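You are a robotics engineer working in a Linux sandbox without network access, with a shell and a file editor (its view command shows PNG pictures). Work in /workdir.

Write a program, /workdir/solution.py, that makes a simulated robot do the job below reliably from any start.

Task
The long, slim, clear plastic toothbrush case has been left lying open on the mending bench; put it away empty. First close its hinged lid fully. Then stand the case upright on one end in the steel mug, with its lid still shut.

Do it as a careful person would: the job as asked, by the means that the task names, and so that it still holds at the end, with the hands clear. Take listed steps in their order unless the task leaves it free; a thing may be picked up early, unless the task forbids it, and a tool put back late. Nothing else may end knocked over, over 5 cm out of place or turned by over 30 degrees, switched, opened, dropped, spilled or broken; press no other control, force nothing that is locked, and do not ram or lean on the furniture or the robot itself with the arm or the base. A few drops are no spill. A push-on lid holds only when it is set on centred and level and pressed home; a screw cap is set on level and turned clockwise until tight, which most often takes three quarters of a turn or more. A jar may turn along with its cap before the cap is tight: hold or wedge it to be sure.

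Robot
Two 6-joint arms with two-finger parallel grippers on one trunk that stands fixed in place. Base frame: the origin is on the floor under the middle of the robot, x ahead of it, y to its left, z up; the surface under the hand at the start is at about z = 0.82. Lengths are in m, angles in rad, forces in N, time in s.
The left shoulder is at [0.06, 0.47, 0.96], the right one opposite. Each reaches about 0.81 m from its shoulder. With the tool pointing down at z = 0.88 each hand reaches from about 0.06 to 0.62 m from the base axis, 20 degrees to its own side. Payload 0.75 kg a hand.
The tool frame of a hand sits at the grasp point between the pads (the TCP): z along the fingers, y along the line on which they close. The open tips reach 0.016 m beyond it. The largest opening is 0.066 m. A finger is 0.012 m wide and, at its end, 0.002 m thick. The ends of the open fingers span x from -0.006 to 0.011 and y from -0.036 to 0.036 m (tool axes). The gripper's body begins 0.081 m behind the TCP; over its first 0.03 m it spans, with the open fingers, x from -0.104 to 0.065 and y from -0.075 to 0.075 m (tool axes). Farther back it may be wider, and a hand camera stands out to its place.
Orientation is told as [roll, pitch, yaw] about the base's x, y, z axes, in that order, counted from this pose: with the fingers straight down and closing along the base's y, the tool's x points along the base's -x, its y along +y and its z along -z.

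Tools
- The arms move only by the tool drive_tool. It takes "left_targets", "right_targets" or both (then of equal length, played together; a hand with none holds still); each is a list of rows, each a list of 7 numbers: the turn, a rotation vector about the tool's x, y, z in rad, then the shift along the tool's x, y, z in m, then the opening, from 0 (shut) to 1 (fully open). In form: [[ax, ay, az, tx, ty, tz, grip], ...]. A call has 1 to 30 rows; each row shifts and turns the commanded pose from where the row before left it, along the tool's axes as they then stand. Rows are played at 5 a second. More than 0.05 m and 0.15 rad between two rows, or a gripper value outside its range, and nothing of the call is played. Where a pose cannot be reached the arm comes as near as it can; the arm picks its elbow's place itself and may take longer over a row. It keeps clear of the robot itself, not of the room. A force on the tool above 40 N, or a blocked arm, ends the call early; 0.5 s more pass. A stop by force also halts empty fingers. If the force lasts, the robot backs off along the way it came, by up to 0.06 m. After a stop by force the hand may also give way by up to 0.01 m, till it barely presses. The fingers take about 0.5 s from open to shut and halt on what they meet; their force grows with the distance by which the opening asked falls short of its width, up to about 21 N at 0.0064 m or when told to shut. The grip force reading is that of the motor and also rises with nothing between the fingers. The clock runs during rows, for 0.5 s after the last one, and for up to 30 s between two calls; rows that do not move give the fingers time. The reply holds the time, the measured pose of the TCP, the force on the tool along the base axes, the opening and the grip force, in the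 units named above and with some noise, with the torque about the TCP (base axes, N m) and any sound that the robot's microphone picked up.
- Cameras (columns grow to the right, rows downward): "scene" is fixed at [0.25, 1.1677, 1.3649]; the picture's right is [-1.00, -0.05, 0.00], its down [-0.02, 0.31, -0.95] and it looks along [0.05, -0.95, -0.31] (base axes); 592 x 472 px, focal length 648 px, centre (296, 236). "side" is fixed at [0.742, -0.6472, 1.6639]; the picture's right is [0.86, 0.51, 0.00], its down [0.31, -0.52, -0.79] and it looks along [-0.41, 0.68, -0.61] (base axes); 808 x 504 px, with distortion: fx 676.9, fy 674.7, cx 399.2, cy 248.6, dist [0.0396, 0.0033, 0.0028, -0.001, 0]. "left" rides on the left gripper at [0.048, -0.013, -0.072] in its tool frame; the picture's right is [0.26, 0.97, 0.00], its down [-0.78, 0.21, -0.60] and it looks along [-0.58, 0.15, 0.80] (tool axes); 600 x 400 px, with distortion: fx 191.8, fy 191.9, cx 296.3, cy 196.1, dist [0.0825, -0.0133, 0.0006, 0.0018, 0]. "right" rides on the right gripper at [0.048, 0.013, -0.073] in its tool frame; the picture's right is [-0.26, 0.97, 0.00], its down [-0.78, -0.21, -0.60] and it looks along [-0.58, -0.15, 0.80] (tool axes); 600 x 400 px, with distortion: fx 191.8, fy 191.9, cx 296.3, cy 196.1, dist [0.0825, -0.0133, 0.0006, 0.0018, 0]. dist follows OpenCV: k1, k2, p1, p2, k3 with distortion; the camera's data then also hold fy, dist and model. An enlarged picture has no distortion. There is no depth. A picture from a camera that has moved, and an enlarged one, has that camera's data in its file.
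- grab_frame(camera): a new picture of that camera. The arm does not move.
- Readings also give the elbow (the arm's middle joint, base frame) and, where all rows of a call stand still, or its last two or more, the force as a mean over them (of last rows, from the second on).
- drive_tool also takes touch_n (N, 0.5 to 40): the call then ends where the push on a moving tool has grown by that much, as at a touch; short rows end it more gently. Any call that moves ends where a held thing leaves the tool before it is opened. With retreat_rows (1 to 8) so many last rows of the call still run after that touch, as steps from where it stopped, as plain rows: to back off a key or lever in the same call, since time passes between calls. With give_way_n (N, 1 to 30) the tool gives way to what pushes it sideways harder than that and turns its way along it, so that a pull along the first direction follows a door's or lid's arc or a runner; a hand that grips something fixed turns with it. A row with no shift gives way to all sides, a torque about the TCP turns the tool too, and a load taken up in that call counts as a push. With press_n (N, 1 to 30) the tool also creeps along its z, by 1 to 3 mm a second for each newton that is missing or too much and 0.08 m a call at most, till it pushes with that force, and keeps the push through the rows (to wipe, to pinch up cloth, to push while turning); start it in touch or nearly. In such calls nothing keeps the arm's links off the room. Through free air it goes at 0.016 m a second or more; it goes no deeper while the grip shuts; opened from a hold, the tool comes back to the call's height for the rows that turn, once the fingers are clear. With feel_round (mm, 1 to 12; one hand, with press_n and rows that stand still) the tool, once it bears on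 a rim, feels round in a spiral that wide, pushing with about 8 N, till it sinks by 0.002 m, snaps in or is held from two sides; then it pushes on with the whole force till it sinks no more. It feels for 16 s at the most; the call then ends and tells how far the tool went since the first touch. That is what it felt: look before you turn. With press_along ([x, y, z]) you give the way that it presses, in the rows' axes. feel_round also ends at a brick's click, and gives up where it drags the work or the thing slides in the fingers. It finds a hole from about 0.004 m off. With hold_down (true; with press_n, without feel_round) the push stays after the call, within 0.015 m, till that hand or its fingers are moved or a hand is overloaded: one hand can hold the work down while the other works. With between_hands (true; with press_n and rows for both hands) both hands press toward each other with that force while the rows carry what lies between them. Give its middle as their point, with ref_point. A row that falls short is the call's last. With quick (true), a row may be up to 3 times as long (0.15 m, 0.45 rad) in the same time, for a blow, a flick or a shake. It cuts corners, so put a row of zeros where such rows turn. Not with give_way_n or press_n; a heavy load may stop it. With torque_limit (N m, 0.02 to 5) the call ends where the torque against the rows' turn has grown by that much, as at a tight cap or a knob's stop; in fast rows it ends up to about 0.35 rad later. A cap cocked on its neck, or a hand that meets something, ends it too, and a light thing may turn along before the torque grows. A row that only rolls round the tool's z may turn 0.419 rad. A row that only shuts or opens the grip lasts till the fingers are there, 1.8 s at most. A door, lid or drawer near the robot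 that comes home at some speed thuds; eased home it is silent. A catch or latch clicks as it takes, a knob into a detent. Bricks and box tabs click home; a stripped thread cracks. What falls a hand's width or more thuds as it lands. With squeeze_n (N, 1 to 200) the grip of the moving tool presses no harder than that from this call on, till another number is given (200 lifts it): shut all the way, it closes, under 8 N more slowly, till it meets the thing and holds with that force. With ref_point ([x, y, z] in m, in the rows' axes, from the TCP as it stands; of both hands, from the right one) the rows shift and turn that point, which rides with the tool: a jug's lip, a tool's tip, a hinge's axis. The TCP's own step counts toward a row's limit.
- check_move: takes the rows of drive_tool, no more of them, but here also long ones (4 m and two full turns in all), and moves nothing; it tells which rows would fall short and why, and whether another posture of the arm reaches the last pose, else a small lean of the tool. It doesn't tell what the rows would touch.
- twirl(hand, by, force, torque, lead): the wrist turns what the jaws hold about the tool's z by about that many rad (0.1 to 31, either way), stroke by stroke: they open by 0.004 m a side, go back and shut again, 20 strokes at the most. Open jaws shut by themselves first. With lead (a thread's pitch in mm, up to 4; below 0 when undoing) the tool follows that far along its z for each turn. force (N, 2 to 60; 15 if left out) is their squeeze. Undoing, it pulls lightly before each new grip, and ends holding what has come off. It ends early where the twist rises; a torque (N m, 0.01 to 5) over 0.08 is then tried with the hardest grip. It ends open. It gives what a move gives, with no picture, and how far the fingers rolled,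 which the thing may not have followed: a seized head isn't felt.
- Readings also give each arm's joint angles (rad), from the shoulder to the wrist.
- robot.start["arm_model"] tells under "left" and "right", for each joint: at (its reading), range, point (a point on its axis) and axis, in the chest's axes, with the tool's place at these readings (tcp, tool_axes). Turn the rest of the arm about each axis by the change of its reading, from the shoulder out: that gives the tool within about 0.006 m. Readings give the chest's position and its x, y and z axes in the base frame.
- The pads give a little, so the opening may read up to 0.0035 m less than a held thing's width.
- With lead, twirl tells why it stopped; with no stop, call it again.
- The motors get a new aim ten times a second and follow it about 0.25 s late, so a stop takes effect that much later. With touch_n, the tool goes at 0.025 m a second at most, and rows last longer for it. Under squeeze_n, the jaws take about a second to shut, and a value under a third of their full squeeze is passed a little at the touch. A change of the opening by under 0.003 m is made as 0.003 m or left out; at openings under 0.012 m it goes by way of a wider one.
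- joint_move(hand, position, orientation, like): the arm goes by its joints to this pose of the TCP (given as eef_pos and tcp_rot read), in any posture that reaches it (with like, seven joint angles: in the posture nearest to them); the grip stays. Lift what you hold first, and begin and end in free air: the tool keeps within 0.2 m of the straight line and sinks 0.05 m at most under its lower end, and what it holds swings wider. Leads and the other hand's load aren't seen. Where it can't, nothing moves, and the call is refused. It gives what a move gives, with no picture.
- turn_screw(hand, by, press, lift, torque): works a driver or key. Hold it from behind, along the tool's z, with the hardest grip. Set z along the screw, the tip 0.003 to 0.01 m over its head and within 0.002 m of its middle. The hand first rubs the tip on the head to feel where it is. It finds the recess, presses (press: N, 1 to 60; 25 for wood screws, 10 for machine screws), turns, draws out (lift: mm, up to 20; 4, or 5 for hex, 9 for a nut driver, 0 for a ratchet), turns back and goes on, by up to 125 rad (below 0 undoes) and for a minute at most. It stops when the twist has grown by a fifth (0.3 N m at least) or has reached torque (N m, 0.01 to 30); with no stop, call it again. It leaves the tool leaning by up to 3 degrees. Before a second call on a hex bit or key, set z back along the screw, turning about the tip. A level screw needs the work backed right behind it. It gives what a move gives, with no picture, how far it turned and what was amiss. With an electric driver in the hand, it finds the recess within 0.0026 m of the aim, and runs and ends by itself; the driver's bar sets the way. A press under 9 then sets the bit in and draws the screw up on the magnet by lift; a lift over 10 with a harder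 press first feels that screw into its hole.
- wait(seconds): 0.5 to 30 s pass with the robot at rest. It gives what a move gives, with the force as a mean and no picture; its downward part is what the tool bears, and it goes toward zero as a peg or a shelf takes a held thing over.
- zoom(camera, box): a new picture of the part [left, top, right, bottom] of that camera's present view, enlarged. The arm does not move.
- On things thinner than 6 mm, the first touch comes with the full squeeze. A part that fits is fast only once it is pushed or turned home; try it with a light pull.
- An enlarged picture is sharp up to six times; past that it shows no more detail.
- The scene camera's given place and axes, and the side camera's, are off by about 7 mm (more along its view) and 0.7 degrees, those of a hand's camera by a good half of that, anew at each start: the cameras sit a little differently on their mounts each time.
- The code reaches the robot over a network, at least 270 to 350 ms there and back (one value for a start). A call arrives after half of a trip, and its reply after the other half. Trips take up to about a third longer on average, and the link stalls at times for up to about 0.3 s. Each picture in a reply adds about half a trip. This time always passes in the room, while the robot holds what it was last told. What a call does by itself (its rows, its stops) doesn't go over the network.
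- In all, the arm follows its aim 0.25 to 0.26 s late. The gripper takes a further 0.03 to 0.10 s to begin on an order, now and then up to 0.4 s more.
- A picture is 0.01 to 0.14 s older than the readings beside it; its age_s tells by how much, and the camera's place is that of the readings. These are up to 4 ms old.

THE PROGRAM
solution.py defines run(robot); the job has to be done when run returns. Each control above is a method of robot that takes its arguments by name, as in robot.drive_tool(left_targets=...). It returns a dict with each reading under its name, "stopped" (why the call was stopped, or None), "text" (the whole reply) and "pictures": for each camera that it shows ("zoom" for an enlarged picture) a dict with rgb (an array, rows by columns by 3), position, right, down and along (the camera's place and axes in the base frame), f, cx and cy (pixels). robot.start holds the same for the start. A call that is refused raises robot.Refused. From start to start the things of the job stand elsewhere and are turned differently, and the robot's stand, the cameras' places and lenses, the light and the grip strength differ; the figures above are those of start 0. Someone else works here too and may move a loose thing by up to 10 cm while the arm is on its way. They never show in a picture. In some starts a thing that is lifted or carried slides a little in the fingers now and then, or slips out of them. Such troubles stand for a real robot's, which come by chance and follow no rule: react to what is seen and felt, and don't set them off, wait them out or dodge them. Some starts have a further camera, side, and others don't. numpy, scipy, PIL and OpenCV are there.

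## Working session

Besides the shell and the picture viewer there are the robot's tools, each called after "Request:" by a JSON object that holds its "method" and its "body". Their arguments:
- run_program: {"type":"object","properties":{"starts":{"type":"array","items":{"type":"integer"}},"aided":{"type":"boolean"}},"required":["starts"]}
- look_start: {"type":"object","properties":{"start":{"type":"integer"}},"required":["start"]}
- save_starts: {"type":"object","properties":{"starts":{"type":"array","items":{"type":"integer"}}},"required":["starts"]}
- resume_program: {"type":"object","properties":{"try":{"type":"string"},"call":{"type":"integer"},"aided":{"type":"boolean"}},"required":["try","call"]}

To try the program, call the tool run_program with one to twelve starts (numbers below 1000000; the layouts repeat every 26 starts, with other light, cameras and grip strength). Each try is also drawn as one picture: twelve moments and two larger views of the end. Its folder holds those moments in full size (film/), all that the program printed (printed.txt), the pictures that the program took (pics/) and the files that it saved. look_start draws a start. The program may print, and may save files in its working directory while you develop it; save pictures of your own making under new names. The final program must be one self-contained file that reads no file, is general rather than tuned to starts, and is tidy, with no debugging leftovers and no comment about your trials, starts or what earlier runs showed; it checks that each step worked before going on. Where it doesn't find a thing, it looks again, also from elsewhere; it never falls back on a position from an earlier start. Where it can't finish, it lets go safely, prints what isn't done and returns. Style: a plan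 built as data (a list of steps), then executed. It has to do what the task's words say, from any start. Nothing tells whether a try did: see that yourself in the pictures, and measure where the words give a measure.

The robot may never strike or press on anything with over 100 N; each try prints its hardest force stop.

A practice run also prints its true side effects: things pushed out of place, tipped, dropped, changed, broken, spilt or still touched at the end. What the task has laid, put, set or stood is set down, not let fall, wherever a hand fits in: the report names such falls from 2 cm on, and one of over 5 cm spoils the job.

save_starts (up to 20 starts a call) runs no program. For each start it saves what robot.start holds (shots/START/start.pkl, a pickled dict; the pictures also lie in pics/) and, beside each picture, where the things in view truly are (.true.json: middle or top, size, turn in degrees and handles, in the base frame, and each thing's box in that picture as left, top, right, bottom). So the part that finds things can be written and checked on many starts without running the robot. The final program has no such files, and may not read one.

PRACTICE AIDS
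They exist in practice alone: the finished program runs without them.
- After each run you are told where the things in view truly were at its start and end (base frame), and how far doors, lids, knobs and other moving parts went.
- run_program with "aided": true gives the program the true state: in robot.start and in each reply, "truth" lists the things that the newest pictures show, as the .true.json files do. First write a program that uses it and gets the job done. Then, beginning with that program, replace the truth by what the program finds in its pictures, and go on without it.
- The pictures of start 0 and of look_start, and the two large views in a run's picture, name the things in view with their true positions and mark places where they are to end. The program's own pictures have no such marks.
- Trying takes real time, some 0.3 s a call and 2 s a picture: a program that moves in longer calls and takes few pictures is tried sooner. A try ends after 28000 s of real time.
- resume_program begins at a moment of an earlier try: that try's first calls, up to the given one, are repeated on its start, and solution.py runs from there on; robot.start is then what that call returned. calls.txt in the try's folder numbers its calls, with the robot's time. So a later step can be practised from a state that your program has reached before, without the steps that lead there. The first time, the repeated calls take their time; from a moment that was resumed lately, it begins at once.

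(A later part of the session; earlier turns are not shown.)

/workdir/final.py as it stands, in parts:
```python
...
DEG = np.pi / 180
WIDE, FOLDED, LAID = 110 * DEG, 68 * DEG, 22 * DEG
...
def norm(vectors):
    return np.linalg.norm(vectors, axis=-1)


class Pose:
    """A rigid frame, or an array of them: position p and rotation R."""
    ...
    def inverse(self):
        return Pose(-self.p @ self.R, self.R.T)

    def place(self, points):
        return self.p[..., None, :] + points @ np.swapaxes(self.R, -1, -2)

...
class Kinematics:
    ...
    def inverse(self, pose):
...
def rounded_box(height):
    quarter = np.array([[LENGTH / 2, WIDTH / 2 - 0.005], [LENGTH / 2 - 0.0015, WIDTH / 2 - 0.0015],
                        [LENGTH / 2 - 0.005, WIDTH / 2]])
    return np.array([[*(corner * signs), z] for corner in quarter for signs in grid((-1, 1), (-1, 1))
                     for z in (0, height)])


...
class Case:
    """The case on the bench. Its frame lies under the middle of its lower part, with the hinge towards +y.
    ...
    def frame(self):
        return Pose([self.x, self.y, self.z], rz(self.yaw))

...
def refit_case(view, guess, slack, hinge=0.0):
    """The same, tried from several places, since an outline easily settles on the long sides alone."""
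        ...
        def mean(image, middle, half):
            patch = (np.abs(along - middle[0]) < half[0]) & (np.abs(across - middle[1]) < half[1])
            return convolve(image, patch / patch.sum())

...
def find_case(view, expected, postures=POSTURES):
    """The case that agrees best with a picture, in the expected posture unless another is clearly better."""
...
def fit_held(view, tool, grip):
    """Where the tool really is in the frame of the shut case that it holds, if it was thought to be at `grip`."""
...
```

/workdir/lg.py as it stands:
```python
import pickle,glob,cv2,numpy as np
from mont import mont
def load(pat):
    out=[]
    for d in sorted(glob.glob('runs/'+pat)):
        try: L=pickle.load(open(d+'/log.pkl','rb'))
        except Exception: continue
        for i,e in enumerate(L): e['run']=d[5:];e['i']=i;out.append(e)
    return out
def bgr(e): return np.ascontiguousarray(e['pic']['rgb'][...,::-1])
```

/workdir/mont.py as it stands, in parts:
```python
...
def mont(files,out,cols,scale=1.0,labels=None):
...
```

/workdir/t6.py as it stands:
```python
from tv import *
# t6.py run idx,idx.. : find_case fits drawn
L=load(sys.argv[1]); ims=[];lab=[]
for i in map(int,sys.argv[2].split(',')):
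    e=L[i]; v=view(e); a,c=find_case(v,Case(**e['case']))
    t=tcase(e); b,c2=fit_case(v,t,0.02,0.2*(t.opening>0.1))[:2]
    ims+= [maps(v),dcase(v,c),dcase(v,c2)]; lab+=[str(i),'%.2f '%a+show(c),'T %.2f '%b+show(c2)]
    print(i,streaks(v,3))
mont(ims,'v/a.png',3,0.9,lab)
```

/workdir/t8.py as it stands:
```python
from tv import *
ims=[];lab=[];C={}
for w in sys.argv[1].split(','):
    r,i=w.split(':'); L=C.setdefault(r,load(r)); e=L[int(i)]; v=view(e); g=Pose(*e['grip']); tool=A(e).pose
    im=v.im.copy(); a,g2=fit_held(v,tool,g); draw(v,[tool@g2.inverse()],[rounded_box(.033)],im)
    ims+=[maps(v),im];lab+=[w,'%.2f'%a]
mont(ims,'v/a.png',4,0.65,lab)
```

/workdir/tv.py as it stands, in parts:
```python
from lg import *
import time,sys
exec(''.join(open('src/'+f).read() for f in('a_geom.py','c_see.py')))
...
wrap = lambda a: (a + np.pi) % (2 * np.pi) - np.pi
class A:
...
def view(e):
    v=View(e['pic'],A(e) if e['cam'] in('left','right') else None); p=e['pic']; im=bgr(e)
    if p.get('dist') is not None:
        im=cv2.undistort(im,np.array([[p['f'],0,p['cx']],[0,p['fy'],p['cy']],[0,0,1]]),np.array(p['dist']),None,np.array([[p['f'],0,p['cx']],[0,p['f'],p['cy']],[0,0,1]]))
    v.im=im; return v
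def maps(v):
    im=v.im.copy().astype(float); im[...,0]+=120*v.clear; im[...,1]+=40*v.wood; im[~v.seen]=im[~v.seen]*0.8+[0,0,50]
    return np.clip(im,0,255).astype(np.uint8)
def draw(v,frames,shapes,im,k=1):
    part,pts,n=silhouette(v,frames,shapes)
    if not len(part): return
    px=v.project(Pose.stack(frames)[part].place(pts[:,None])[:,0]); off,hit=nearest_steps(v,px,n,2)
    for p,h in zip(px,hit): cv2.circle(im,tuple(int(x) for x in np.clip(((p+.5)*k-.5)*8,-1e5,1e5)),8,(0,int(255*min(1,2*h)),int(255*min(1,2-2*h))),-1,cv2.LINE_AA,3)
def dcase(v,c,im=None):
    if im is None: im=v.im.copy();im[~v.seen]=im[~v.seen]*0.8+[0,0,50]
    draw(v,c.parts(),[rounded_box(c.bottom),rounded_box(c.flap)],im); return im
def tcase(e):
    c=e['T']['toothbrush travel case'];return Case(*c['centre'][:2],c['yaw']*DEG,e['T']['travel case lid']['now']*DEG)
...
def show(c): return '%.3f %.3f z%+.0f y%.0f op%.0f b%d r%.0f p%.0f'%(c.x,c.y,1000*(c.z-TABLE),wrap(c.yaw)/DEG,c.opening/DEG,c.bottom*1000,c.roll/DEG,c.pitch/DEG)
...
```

View /workdir/v/a.png

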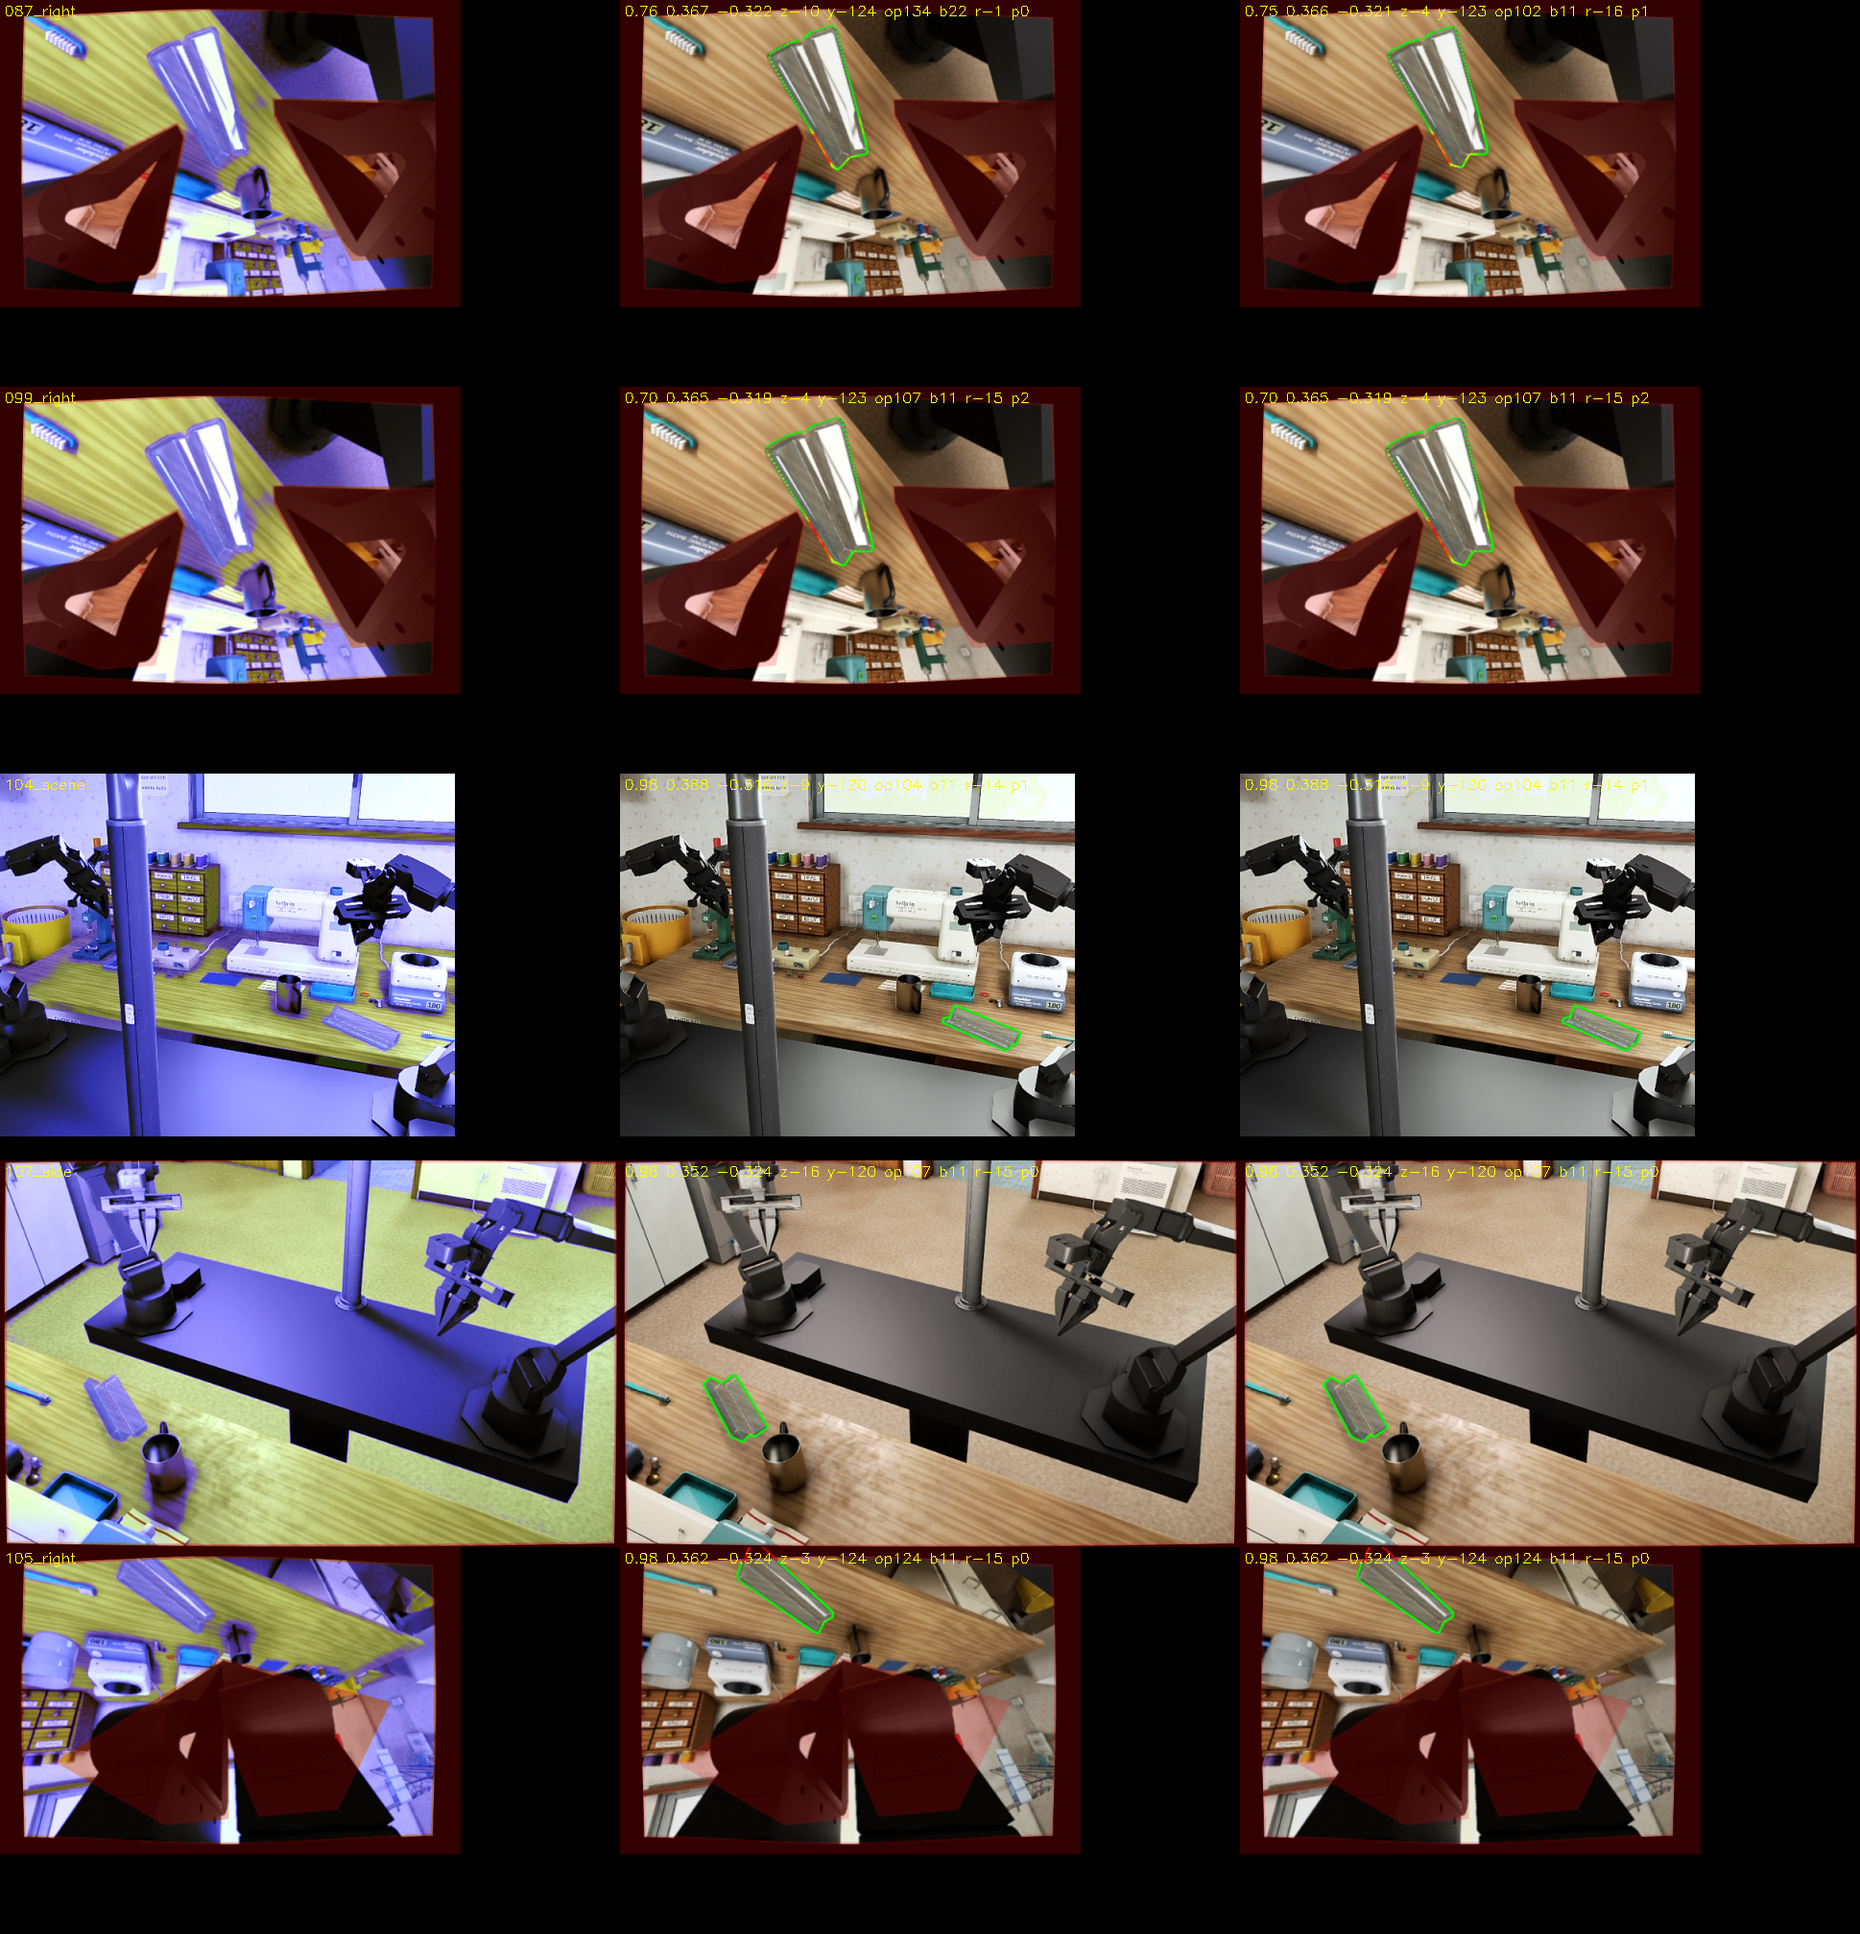

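```bash
cd /workdir && grep -E "^(SURVEY|LOCATE|FOLD|SWEEP|PRESS|RELAY|TAKE|SETBACK)|#" runs/022_start1994/trace.txt | cut -c1-110 | head -70; python t6.py 022_start1994 6,11,27,30
```

```text
 #0 mounting_error [ 8.845  -3.9647 -7.5662] 0.1s
 #1 mounting_error [ 2.5354  1.6772 -4.6892] 0.1s
SURVEY
 #5 find_case 0.93 0.416 -0.047 z-23 y-144 op109 b22 r-1 p-3 2.7s
 #5 find_case 0.62 0.460 -0.014 z-6 y-142 op111 b22 r-0 p-2 3.4s
 #5 find_case 0.34 0.428 -0.190 z-15 y90 op122 b22 r-1 p-0 3.6s
 #5 find_case 0.72 0.452 -0.002 z+6 y-142 op107 b22 r-1 p0 5.0s
 #5 consensus 1.76 0.436 -0.026 z-23 y-144 op109 b22 r-1 p-3 0.0s
 #5 find_mug 1.22 [0.444 0.308 0.908] 0.2s
LOCATE
 #6 find_case 0.16 0.500 -0.034 z-5 y-138 op134 b22 r-0 p0 4.7s
SETBACK the case is not where it was
SURVEY
 #10 find_case 0.92 0.418 -0.043 z-21 y-144 op110 b22 r-0 p-2 2.8s
 #10 find_case 0.65 0.459 -0.014 z-4 y-142 op111 b22 r-0 p-2 3.7s
 #10 find_case 0.64 0.446 -0.020 z-16 y43 op128 b22 r-3 p1 4.2s
 #10 find_case 0.71 0.452 -0.002 z+6 y-142 op107 b22 r-2 p0 5.1s
 #10 consensus 1.68 0.436 -0.020 z-21 y-144 op110 b22 r-0 p-2 0.0s
 #10 find_mug 1.44 [0.444 0.311 0.908] 0.1s
LOCATE
 #11 find_case 0.32 0.479 -0.020 z-1 y-137 op127 b22 r-0 p1 5.4s
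SETBACK the case is not where it was
SURVEY
 #15 find_case 0.93 0.418 -0.043 z-21 y-144 op109 b22 r-1 p-2 2.8s
 #15 find_case 0.64 0.459 -0.014 z-5 y-142 op110 b22 r-0 p-2 3.6s
 #15 find_case 0.65 0.446 -0.020 z-16 y41 op123 b22 r-3 p2 4.0s
 #15 find_case 0.71 0.452 -0.001 z+6 y-142 op107 b22 r-2 p0 5.0s
 #15 consensus 1.20 0.436 -0.020 z-21 y-144 op109 b22 r-1 p-2 0.0s
 #15 find_mug 1.39 [0.447 0.311 0.908] 0.1s
LOCATE
 #16 find_case 0.20 0.452 -0.111 z+8 y-53 op102 b22 r1 p-2 5.1s
SETBACK the case is not where it was
SURVEY
 #20 find_case 0.94 0.417 -0.045 z-22 y-144 op108 b22 r-1 p-2 2.9s
 #20 find_case 0.64 0.459 -0.014 z-5 y-142 op110 b22 r-0 p-2 3.6s
 #20 find_case 0.63 0.445 -0.017 z-14 y41 op127 b22 r-4 p2 3.9s
 #20 find_case 0.71 0.452 -0.002 z+7 y-142 op108 b22 r-2 p0 5.0s
 #20 consensus 0.68 0.435 -0.020 z-22 y-144 op108 b22 r-1 p-2 0.0s
 #20 find_mug 1.35 [0.444 0.311 0.908] 0.1s
LOCATE
 #21 find_case 0.15 0.505 -0.191 z-4 y-16 op106 b22 r0 p-1 5.2s
SETBACK the case is not where it was
SURVEY
 #25 find_case 0.93 0.419 -0.041 z-19 y-144 op108 b22 r-0 p-2 3.0s
 #25 find_case 0.64 0.460 -0.013 z-6 y-142 op112 b22 r-0 p-2 3.9s
 #25 find_case 0.64 0.446 -0.020 z-16 y42 op124 b22 r-3 p1 4.4s
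 #25 find_case 0.72 0.452 -0.001 z+6 y-142 op107 b22 r-1 p0 5.3s
 #25 consensus 0.21 0.436 -0.019 z-19 y-144 op108 b22 r-0 p-2 0.0s
 #25 find_mug 1.41 [0.444 0.308 0.908] 0.1s
 #26 find_case 0.52 0.479 -0.057 z-6 y-136 op125 b22 r0 p-1 4.7s
 #26 consensus 2.07 0.442 -0.027 z-6 y-136 op125 b22 r0 p-1 0.0s
 #26 find_mug 1.95 [0.444 0.305 0.908] 0.2s
LOCATE
 #27 find_case 0.47 0.456 -0.006 z-2 y-141 op110 b22 r-0 p-1 4.7s
 #28 find_case 0.43 0.455 -0.007 z+2 y-141 op109 b22 r1 p-1 5.0s
 #29 find_case 0.73 0.452 -0.002 z-6 y-142 op105 b22 r-2 p1 5.1s
FOLD
 #30 track 0.47 0.455 -0.004 z-15 y-141 op102 b22 r2 p-1
SETBACK the case is not where it was
LOCATE
 #31 find_case 0.43 0.457 -0.006 z-7 y-141 op98 b22 r-0 p1 5.5s
 #32 find_case 0.42 0.456 -0.006 z-3 y-141 op114 b22 r1 p-1 5.3s
 #33 find_case 0.67 0.452 -0.001 z-7 y-143 op97 b22 r0 p2 5.4s
 #34 find_case 0.55 0.456 0.000 z-12 y42 op128 b22 r-0 p1 5.4s
FOLD
 #35 track 0.39 0.456 -0.006 z-4 y-141 op97 b22 r1 p1
SETBACK the case is not where it was
LOCATE
 #36 find_case 0.43 0.457 -0.006 z-6 y-141 op97 b22 r-0 p1 6.0s
 #37 find_case 0.40 0.456 -0.005 z-5 y-141 op99 b22 r1 p2 6.0s
6 [(np.float64(0.49800000000000033), np.float64(-0.1869999999999994), np.float64(2.8797932657906435)), (np.float64(0.4500000000000003), np.float64(-0.12399999999999933), np.float64(1.9634954084936207)), (np.float64(0.4590000000000003), np.float64(-0.06099999999999928), np.float64(0.0))]
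11 [(np.float64(0.5010000000000003), np.float64(-0.1869999999999994), np.float64(2.8797932657906435)), (np.float64(0.4500000000000003), np.float64(-0.12399999999999933), np.float64(1.9634954084936207)), (np.float64(0.4860000000000003), np.float64(-0.03999999999999926), np.float64(0.6544984694978736))]
27 [(np.float64(0.4530000000000003), np.float64(-0.01899999999999924), np.float64(0.6544984694978736)), (np.float64(0.5040000000000003), np.float64(-0.17799999999999938), np.float64(2.748893571891069)), (np.float64(0.5490000000000004), np.float64(-0.22899999999999943), np.float64(2.8797932657906435))]
30 [(np.float64(0.4500000000000003), np.float64(-0.01899999999999924), np.float64(0.6544984694978736)), (np.float64(0.5100000000000003), np.float64(-0.16899999999999937), np.float64(2.6179938779914944)), (np.float64(0.4410000000000003), np.float64(-0.10599999999999932), np.float64(2.2252947962927703))]
```

View /workdir/v/a.png

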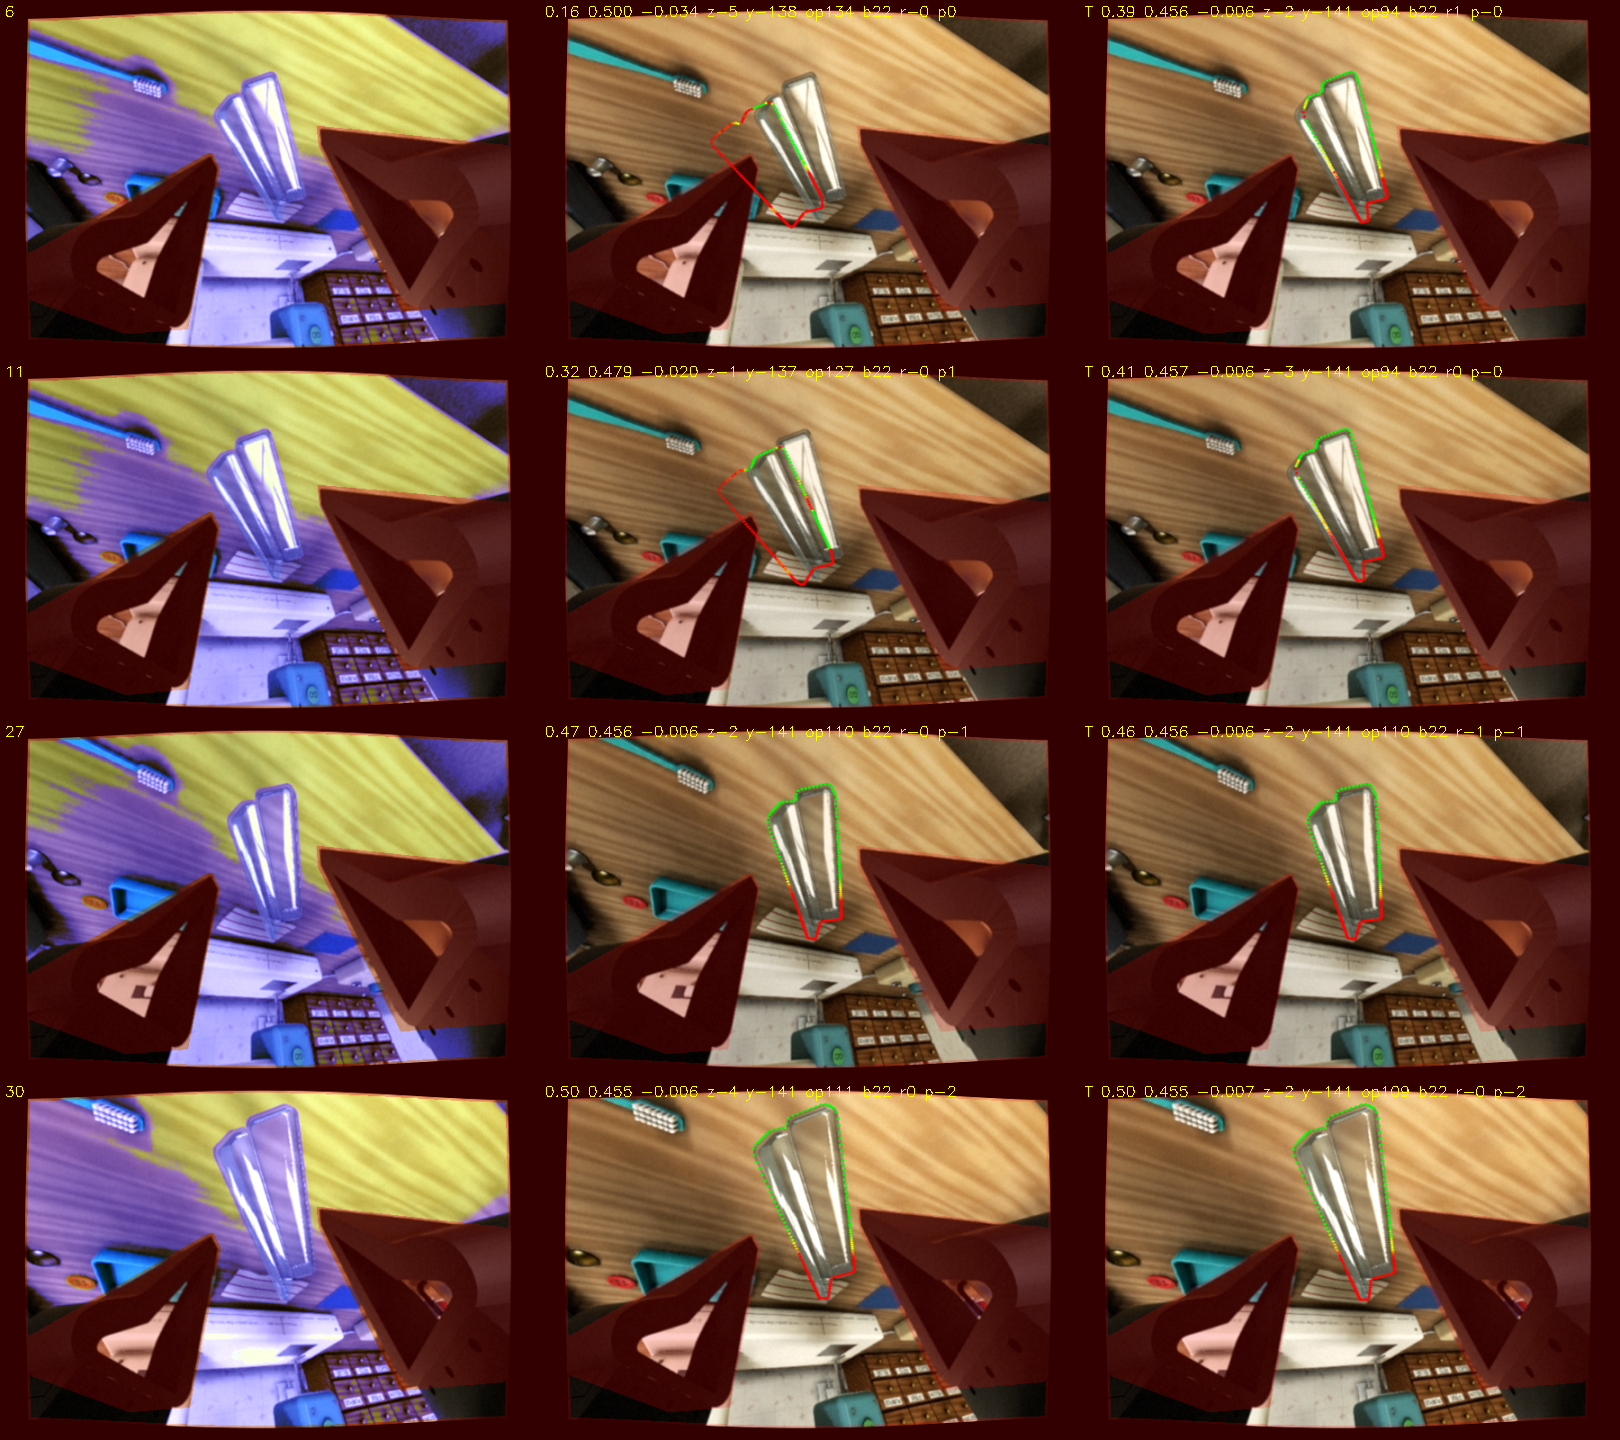

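```bash
cd /workdir && grep -E "fit_held" runs/022_start2624/trace.txt | cut -c1-110 | head; python t8.py 022_start2624:20,022_start2624:37; cat ev2.py ev5.py; du -sh runs; ls runs/*/log.pkl | wc -l; ls runs/*/log.pkl | cut -d/ -f2 | cut -d_ -f1 | uniq -c
```

```text
 #20 fit_held 0.47 end moved [2 0 -35] 0.8s
 #26 fit_held 0.49 end moved [19 1 -33] 0.8s
 #32 fit_held 0.49 end moved [19 1 -31] 0.8s
 #37 fit_held 0.43 end moved [21 -0 27] 0.7s
 #38 fit_held 0.44 end moved [-12 -0 31] 0.8s
 #39 fit_held 0.46 end moved [-13 1 32] 0.7s
 #47 fit_held 0.47 end moved [-12 -0 36] 0.7s
 #48 fit_held 0.46 end moved [-12 -1 36] 0.8s
 #49 fit_held 0.37 end moved [-11 -2 36] 0.9s
 #57 fit_held 0.45 end moved [24 -2 39] 0.8s
import sys
from tv import *
if len(sys.argv)>3: exec(open('old/v13/c_see.py').read())
rng=np.random.default_rng(0)
for e in load(sys.argv[1]):
    if e['tag']!=sys.argv[2] or e['zoom']: continue
    v=view(e); c0=Case(**e['case']); t=tcase(e)
    if e['run']=='013_start3': c0=replace(c0,bottom=TRAY,opening=110*DEG if e['i']<20 else 55*DEG,roll=0,z=TABLE)
    t0=time.time(); a,c=find_case(v,c0); d=(t.frame.inverse()@c.frame).p*1000
    print(e['run'],e['i'],e['cam'],'%.2f'%a,'d %.0f %.0f z%.0f'%tuple(d),'yaw %.0f op %.0f/%.0f b%d'%(wrap(c.yaw-t.yaw)/DEG,c.opening/DEG,t.opening/DEG,c.bottom*1000),'guess off %.0f'%(1000*norm(c0.frame.p-t.frame.p)),'%.1fs'%(time.time()-t0))
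import sys
from tv import *
from multiprocessing import Pool
if len(sys.argv)>2: exec(open(sys.argv[2]).read())
import os
def one(d):
    out=[]; prev=None
    for e in load(d[5:]):
        if e['tag'] not in('fold','sweep','press','take','relay') or e['zoom'] or e['run']=='013_start3': continue
        c0=Case(**e['case']); t=tcase(e)
        if e['T']['toothbrush travel case'].get('tilt',0)>4 or (e['tag']=='take' and e['grip']): continue
        t=replace(t,yaw=t.yaw+np.pi*(np.cos(t.yaw-c0.yaw)<0))
        if norm((t.frame.p-c0.frame.p)[:2])>0.03: continue
        v=view(e); h=8*DEG*(c0.opening>0)
        r=refit_case(v,c0,0.014,h); a,c=r[0],r[1]; d=(t.frame.inverse()@c.frame).p*1000
        rng=np.random.default_rng(e['i']); g=c0.shifted(rng.choice([-1,1])*rng.uniform(0.02,0.04),0)
        r=refit_case(v,g,0.014,h); d2=(t.frame.inverse()@r[1].frame).p*1000
        out.append((e['run'],e['i'],a,*d,(c.opening-t.opening)/DEG,r[0],d2[0],(g.frame.inverse()@t.frame).p[0]*1000))
    return out
if __name__=='__main__':
    R=sum(Pool(2).map(one,sorted(glob.glob('runs/'+sys.argv[1]))),[])
    X=np.array([r[2:] for r in R]); print(len(X))
    print('agree',np.percentile(X[:,0],[0,2,5,10,25,50]))
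    for k,n in((1,'along'),(2,'aside'),(3,'z'),(4,'open'),(6,'along shifted')): print(n,np.percentile(np.abs(X[:,k]),[50,75,90,97,100]))
    print('along>25:',[(r[0],r[1],round(r[2],2),round(r[3])) for r in R if abs(r[3])>25])
    print('shifted>25:',sum(abs(r[8])>25 for r in R),'low',[(r[0],r[1],round(r[2],2)) for r in R if r[2]<0.5])
3.6G	runs
64
      1 003
      1 004
      1 005
      1 007
      1 008
      2 009
      3 010
      4 011
      4 012
      8 013
      6 014
      9 015
     10 016
      8 017
      2 019
      3 022
```

View /workdir/v/a.png

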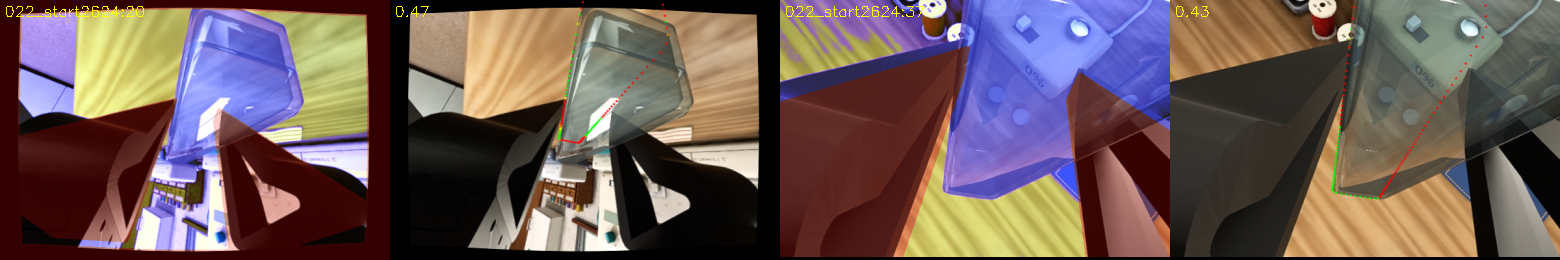

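```bash
cd /workdir && grep -n -B14 -A4 "#20 fit_held" runs/022_start2624/trace.txt | cut -c1-200; cat > t10.py <<'E'
from tv import *
ims=[];lab=[];C={}
for w in sys.argv[1].split(','):
    r,i=w.split(':'); L=C.setdefault(r,load(r)); e=L[int(i)]; v=view(e); g=Pose(*e['grip']); tool=A(e).pose
    im=v.im.copy(); draw(v,[tool@g.inverse()],[rounded_box(.033)],im)
    ims+=[v.im,im];lab+=[w,'nominal']
mont(ims,'v/a.png',4,0.8,lab)
E
grep -h "fit_held" runs/017_start2[79]/trace.txt; python t10.py 022_start2624:20,022_start2624:26,022_start2624:32,022_start2624:37
```

```text
54-   76.1 l 4 [394 34 895] lag [-1 -2 -2] F [1 -1 -8] w 0.0093 | [406 23 831] y-59.0 t0 lid -0.0 mug [393 416] 
55-RELAY
56-TAKE
57-   79.0 l 10 [369 99 902] lag [1 2 0] F [1 -1 5] w 0.0659 | [406 23 831] y-59.0 t0 lid -0.0 mug [393 416] 
58- #16 track 0.93 0.411 0.035 z-11 y-55 op0 b22 r-1 p2
59-   81.5 l 4 [379 83 867] lag [1 1 1] F [-8 10 3] w 0.0659 | [406 23 831] y-59.0 t0 lid -0.0 mug [393 416] 
60- #17 track 0.88 0.411 0.034 z-9 y-55 op0 b22 r-2 p3
61-   83.8 l 2 [383 71 851] lag [-1 -2 0] F [-8 9 4] w 0.0659 | [406 23 831] y-59.0 t0 lid -0.0 mug [393 416] 
62- #18 track 0.79 0.411 0.034 z-9 y-55 op0 b22 r-1 p3
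63-   85.9 l 2 [390 63 835] lag [0 -2 1] F [-8 10 4] w 0.0659 | [406 23 831] y-59.0 t0 lid -0.0 mug [393 416] 
64- #19 track 0.57 0.411 0.033 z-7 y-56 op0 b22 r-2 p2
65-   87.8 l 1 [390 63 835] lag [0 -2 -1] F [-4 3 -2] w 0.0659 | [406 23 831] y-59.0 t0 lid -0.0 mug [393 416] 
66-   89.6 l 1 [391 63 835] lag [1 -2 -1] F [-4 5 0] w 0.0353 | [407 24 831] y-59.0 t0 lid -0.0 mug [393 416] 
67-   91.2 l 4 [390 64 872] lag [-0 -0 -4] F [-2 1 -9] w 0.0353 | [406 25 868] y-59.0 t0 lid -0.0 mug [393 416] 
68: #20 fit_held 0.47 end moved [2 0 -35] 0.8s
69-SETBACK the case has slid in the fingers
70-   95.2 l 9 [388 67 894] lag [-1 2 -2] F [1 -3 6] w 0.0353 | [404 29 893] y-59.0 t3 lid -0.0 mug [393 416] 
71-   96.4 l 2 [388 67 884] lag [-0 1 -3] F [2 -1 6] w 0.0353 | [404 28 882] y-59.0 t3 lid -0.0 mug [393 416] 
72-   97.5 l 1 [389 67 880] lag [0 1 -2] F [3 -1 7] w 0.0353 | [405 28 878] y-59.0 t3 lid -0.0 mug [393 416] 
 #20 fit_held 0.60 end moved [0 4 -0] 0.9s
 #25 fit_held 0.91 end moved [10 -2 -10] 0.9s
 #31 fit_held 0.55 end moved [-0 -4 5] 0.9s
 #36 fit_held 0.94 end moved [12 4 -3] 0.9s
```

View /workdir/v/a.png

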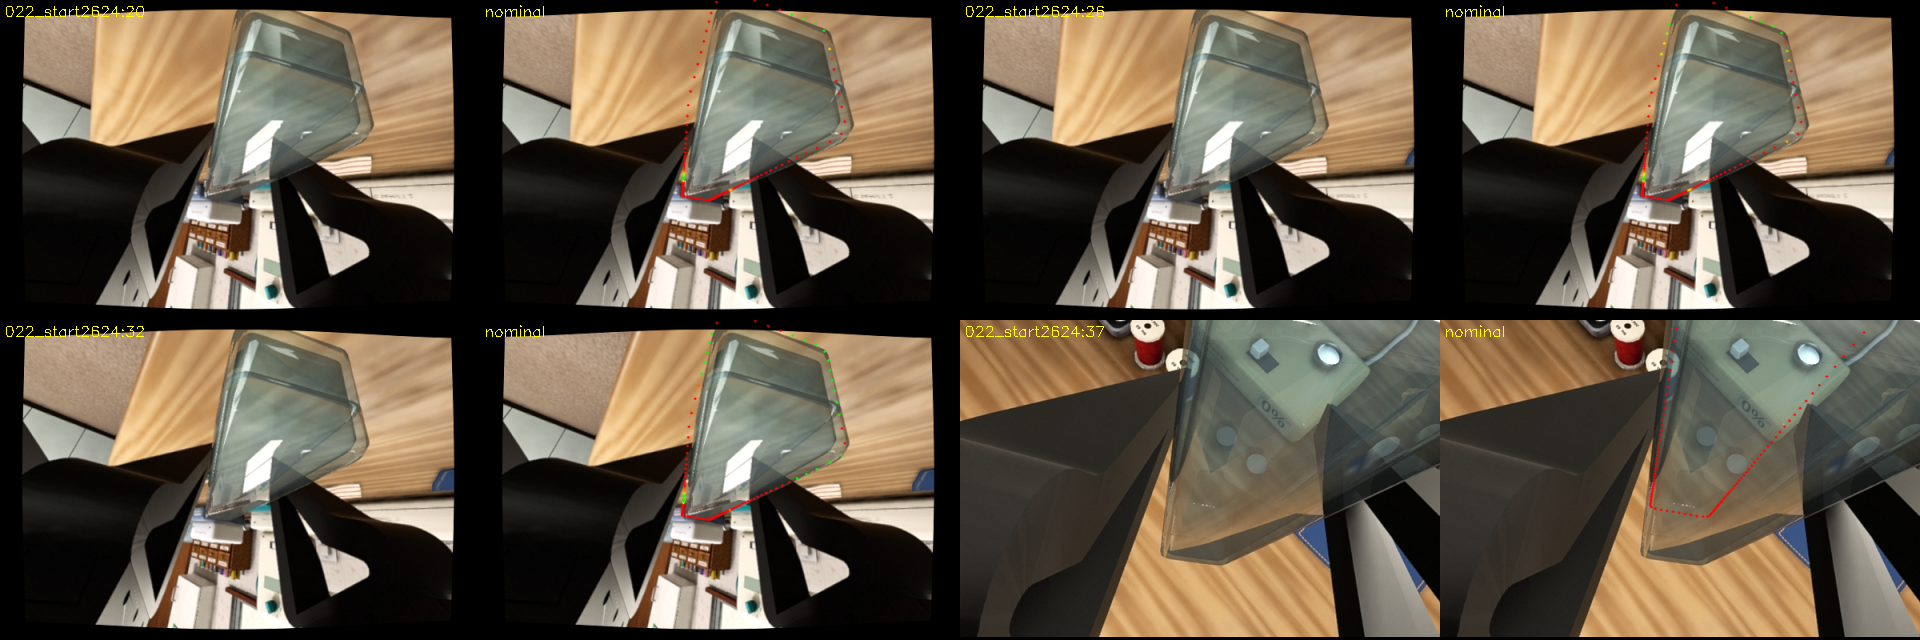

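```bash
cd /workdir && mkdir -p old/v18 && cp src/*.py old/v18/ && cat > bench.py <<'E'
import sys,os
os.environ['OMP_NUM_THREADS']='1';os.environ['OPENBLAS_NUM_THREADS']='1'
from tv import *
from multiprocessing import Pool
cv2.setNumThreads(1)
mode,name=sys.argv[1:3]
if os.path.exists(f'var/{name}.py'): exec(open(f'var/{name}.py').read())
RUNS=[d for d in sorted(glob.glob('runs/*')) if os.path.exists(d+'/log.pkl') and d[5:8]>='013' and d!='runs/013_start3']
def one(d):
    out=[]
    for e in load(d[5:]):
        try: c0=Case(**e['case']); t=tcase(e)
        except Exception: continue
        tilt=e['T']['toothbrush travel case'].get('tilt',0)
        if mode=='held':
            if not e['grip'] or e['tag'] not in('take','erect'): continue
            v=view(e); g=Pose(*e['grip']); a,g2=fit_held(v,A(e).pose,g)
            out.append((e['run'],e['i'],a,*(1000*((g@g2.inverse()).place(np.array([[.097,0,.0165]]))[0]-[.097,0,.0165])),e['tag']=='erect')); continue
        if e['zoom'] or tilt>4 or e['grip']: continue
        if e['tag'] not in {'track':('fold','sweep','press','take','relay'),'locate':('locate',),'survey':('survey',)}[mode]: continue
        if t.opening<FOLDED*0.3 or mode=='track': t=replace(t,yaw=t.yaw+np.pi*(np.cos(t.yaw-c0.yaw)<0))
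        if mode=='track' and norm((t.frame.p-c0.frame.p)[:2])>0.03: continue
        v=view(e)
        a,c=refit_case(v,c0,0.014,8*DEG*(c0.opening>0)) if mode=='track' else find_case(v,c0)
        d=(t.frame.inverse()@c.frame).p*1000
        out.append((e['run'],e['i'],a,*d,(c.opening-t.opening)/DEG,wrap(c.yaw-t.yaw)/DEG,c.bottom*1000))
    return out
if __name__=='__main__':
    t0=time.time(); R=sum(Pool(2).map(one,RUNS,1),[]); pickle.dump(R,open(f'var/{mode}_{name}.pkl','wb'))
    X=np.array([r[2:] for r in R]); print(mode,name,len(X),'%.0fs'%(time.time()-t0))
    print(' agree',np.percentile(X[:,0],[0,2,5,10,25,50]),'mean %.3f'%X[:,0].mean(),'<0.5:',(X[:,0]<0.5).sum())
    for k,n in((1,'along'),(2,'aside'),(3,'z'),(4,'open')): print(' ',n,np.percentile(np.abs(X[:,k]),[50,75,90,97,100]))
E
mkdir -p var && python bench.py track base && python bench.py held base
```

```text
track base 796 170s
 agree [0.334 0.45  0.518 0.58  0.72  0.886] mean 0.831 <0.5: 34
  along [ 3.256  6.33  10.177 15.854 45.037]
  aside [ 2.697  5.113  8.475 11.178 17.212]
  z [ 2.894  5.951  8.6   12.414 16.361]
  open [ 0.909  3.018  6.374 13.843 36.413]
held base 122 71s
 agree [0.243 0.298 0.312 0.388 0.49  0.816] mean 0.719 <0.5: 34
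  along [ 6.623 11.8   16.767 21.455 24.566]
  aside [1.989 3.381 4.483 6.003 7.355]
  z [ 4.009 14.865 32.753 36.917 40.386]
  open [1. 1. 1. 1. 1.]
```

```bash
cd /workdir && cat > worst.py <<'E'
from tv import *
mode,name=sys.argv[1:3]; k0,k1=map(int,sys.argv[3].split(':'))
if os.path.exists(f'var/{name}.py'): exec(open(f'var/{name}.py').read())
R=sorted(pickle.load(open(f'var/{mode}_{name}.pkl','rb')),key=lambda r:r[2]); seen={}; pick=[]
for r in R:
    if seen.get(r[0],0)<1: pick.append(r); seen[r[0]]=seen.get(r[0],0)+1
ims=[];lab=[]
for r in pick[k0:k1]:
    e=load(r[0])[r[1]]; v=view(e); c0=Case(**e['case'])
    a,c=refit_case(v,c0,0.014,8*DEG*(c0.opening>0)) if mode=='track' else find_case(v,c0)
    ims+=[maps(v),dcase(v,c)]; lab+=['%s:%d'%r[:2],'%.2f '%a+show(c)]
mont(ims,'v/a.png',4,0.78,lab)
E
sed -i 's/^import time,sys/import time,sys,os/' tv.py; python worst.py track base 0:12
```

```text
(no output)
```

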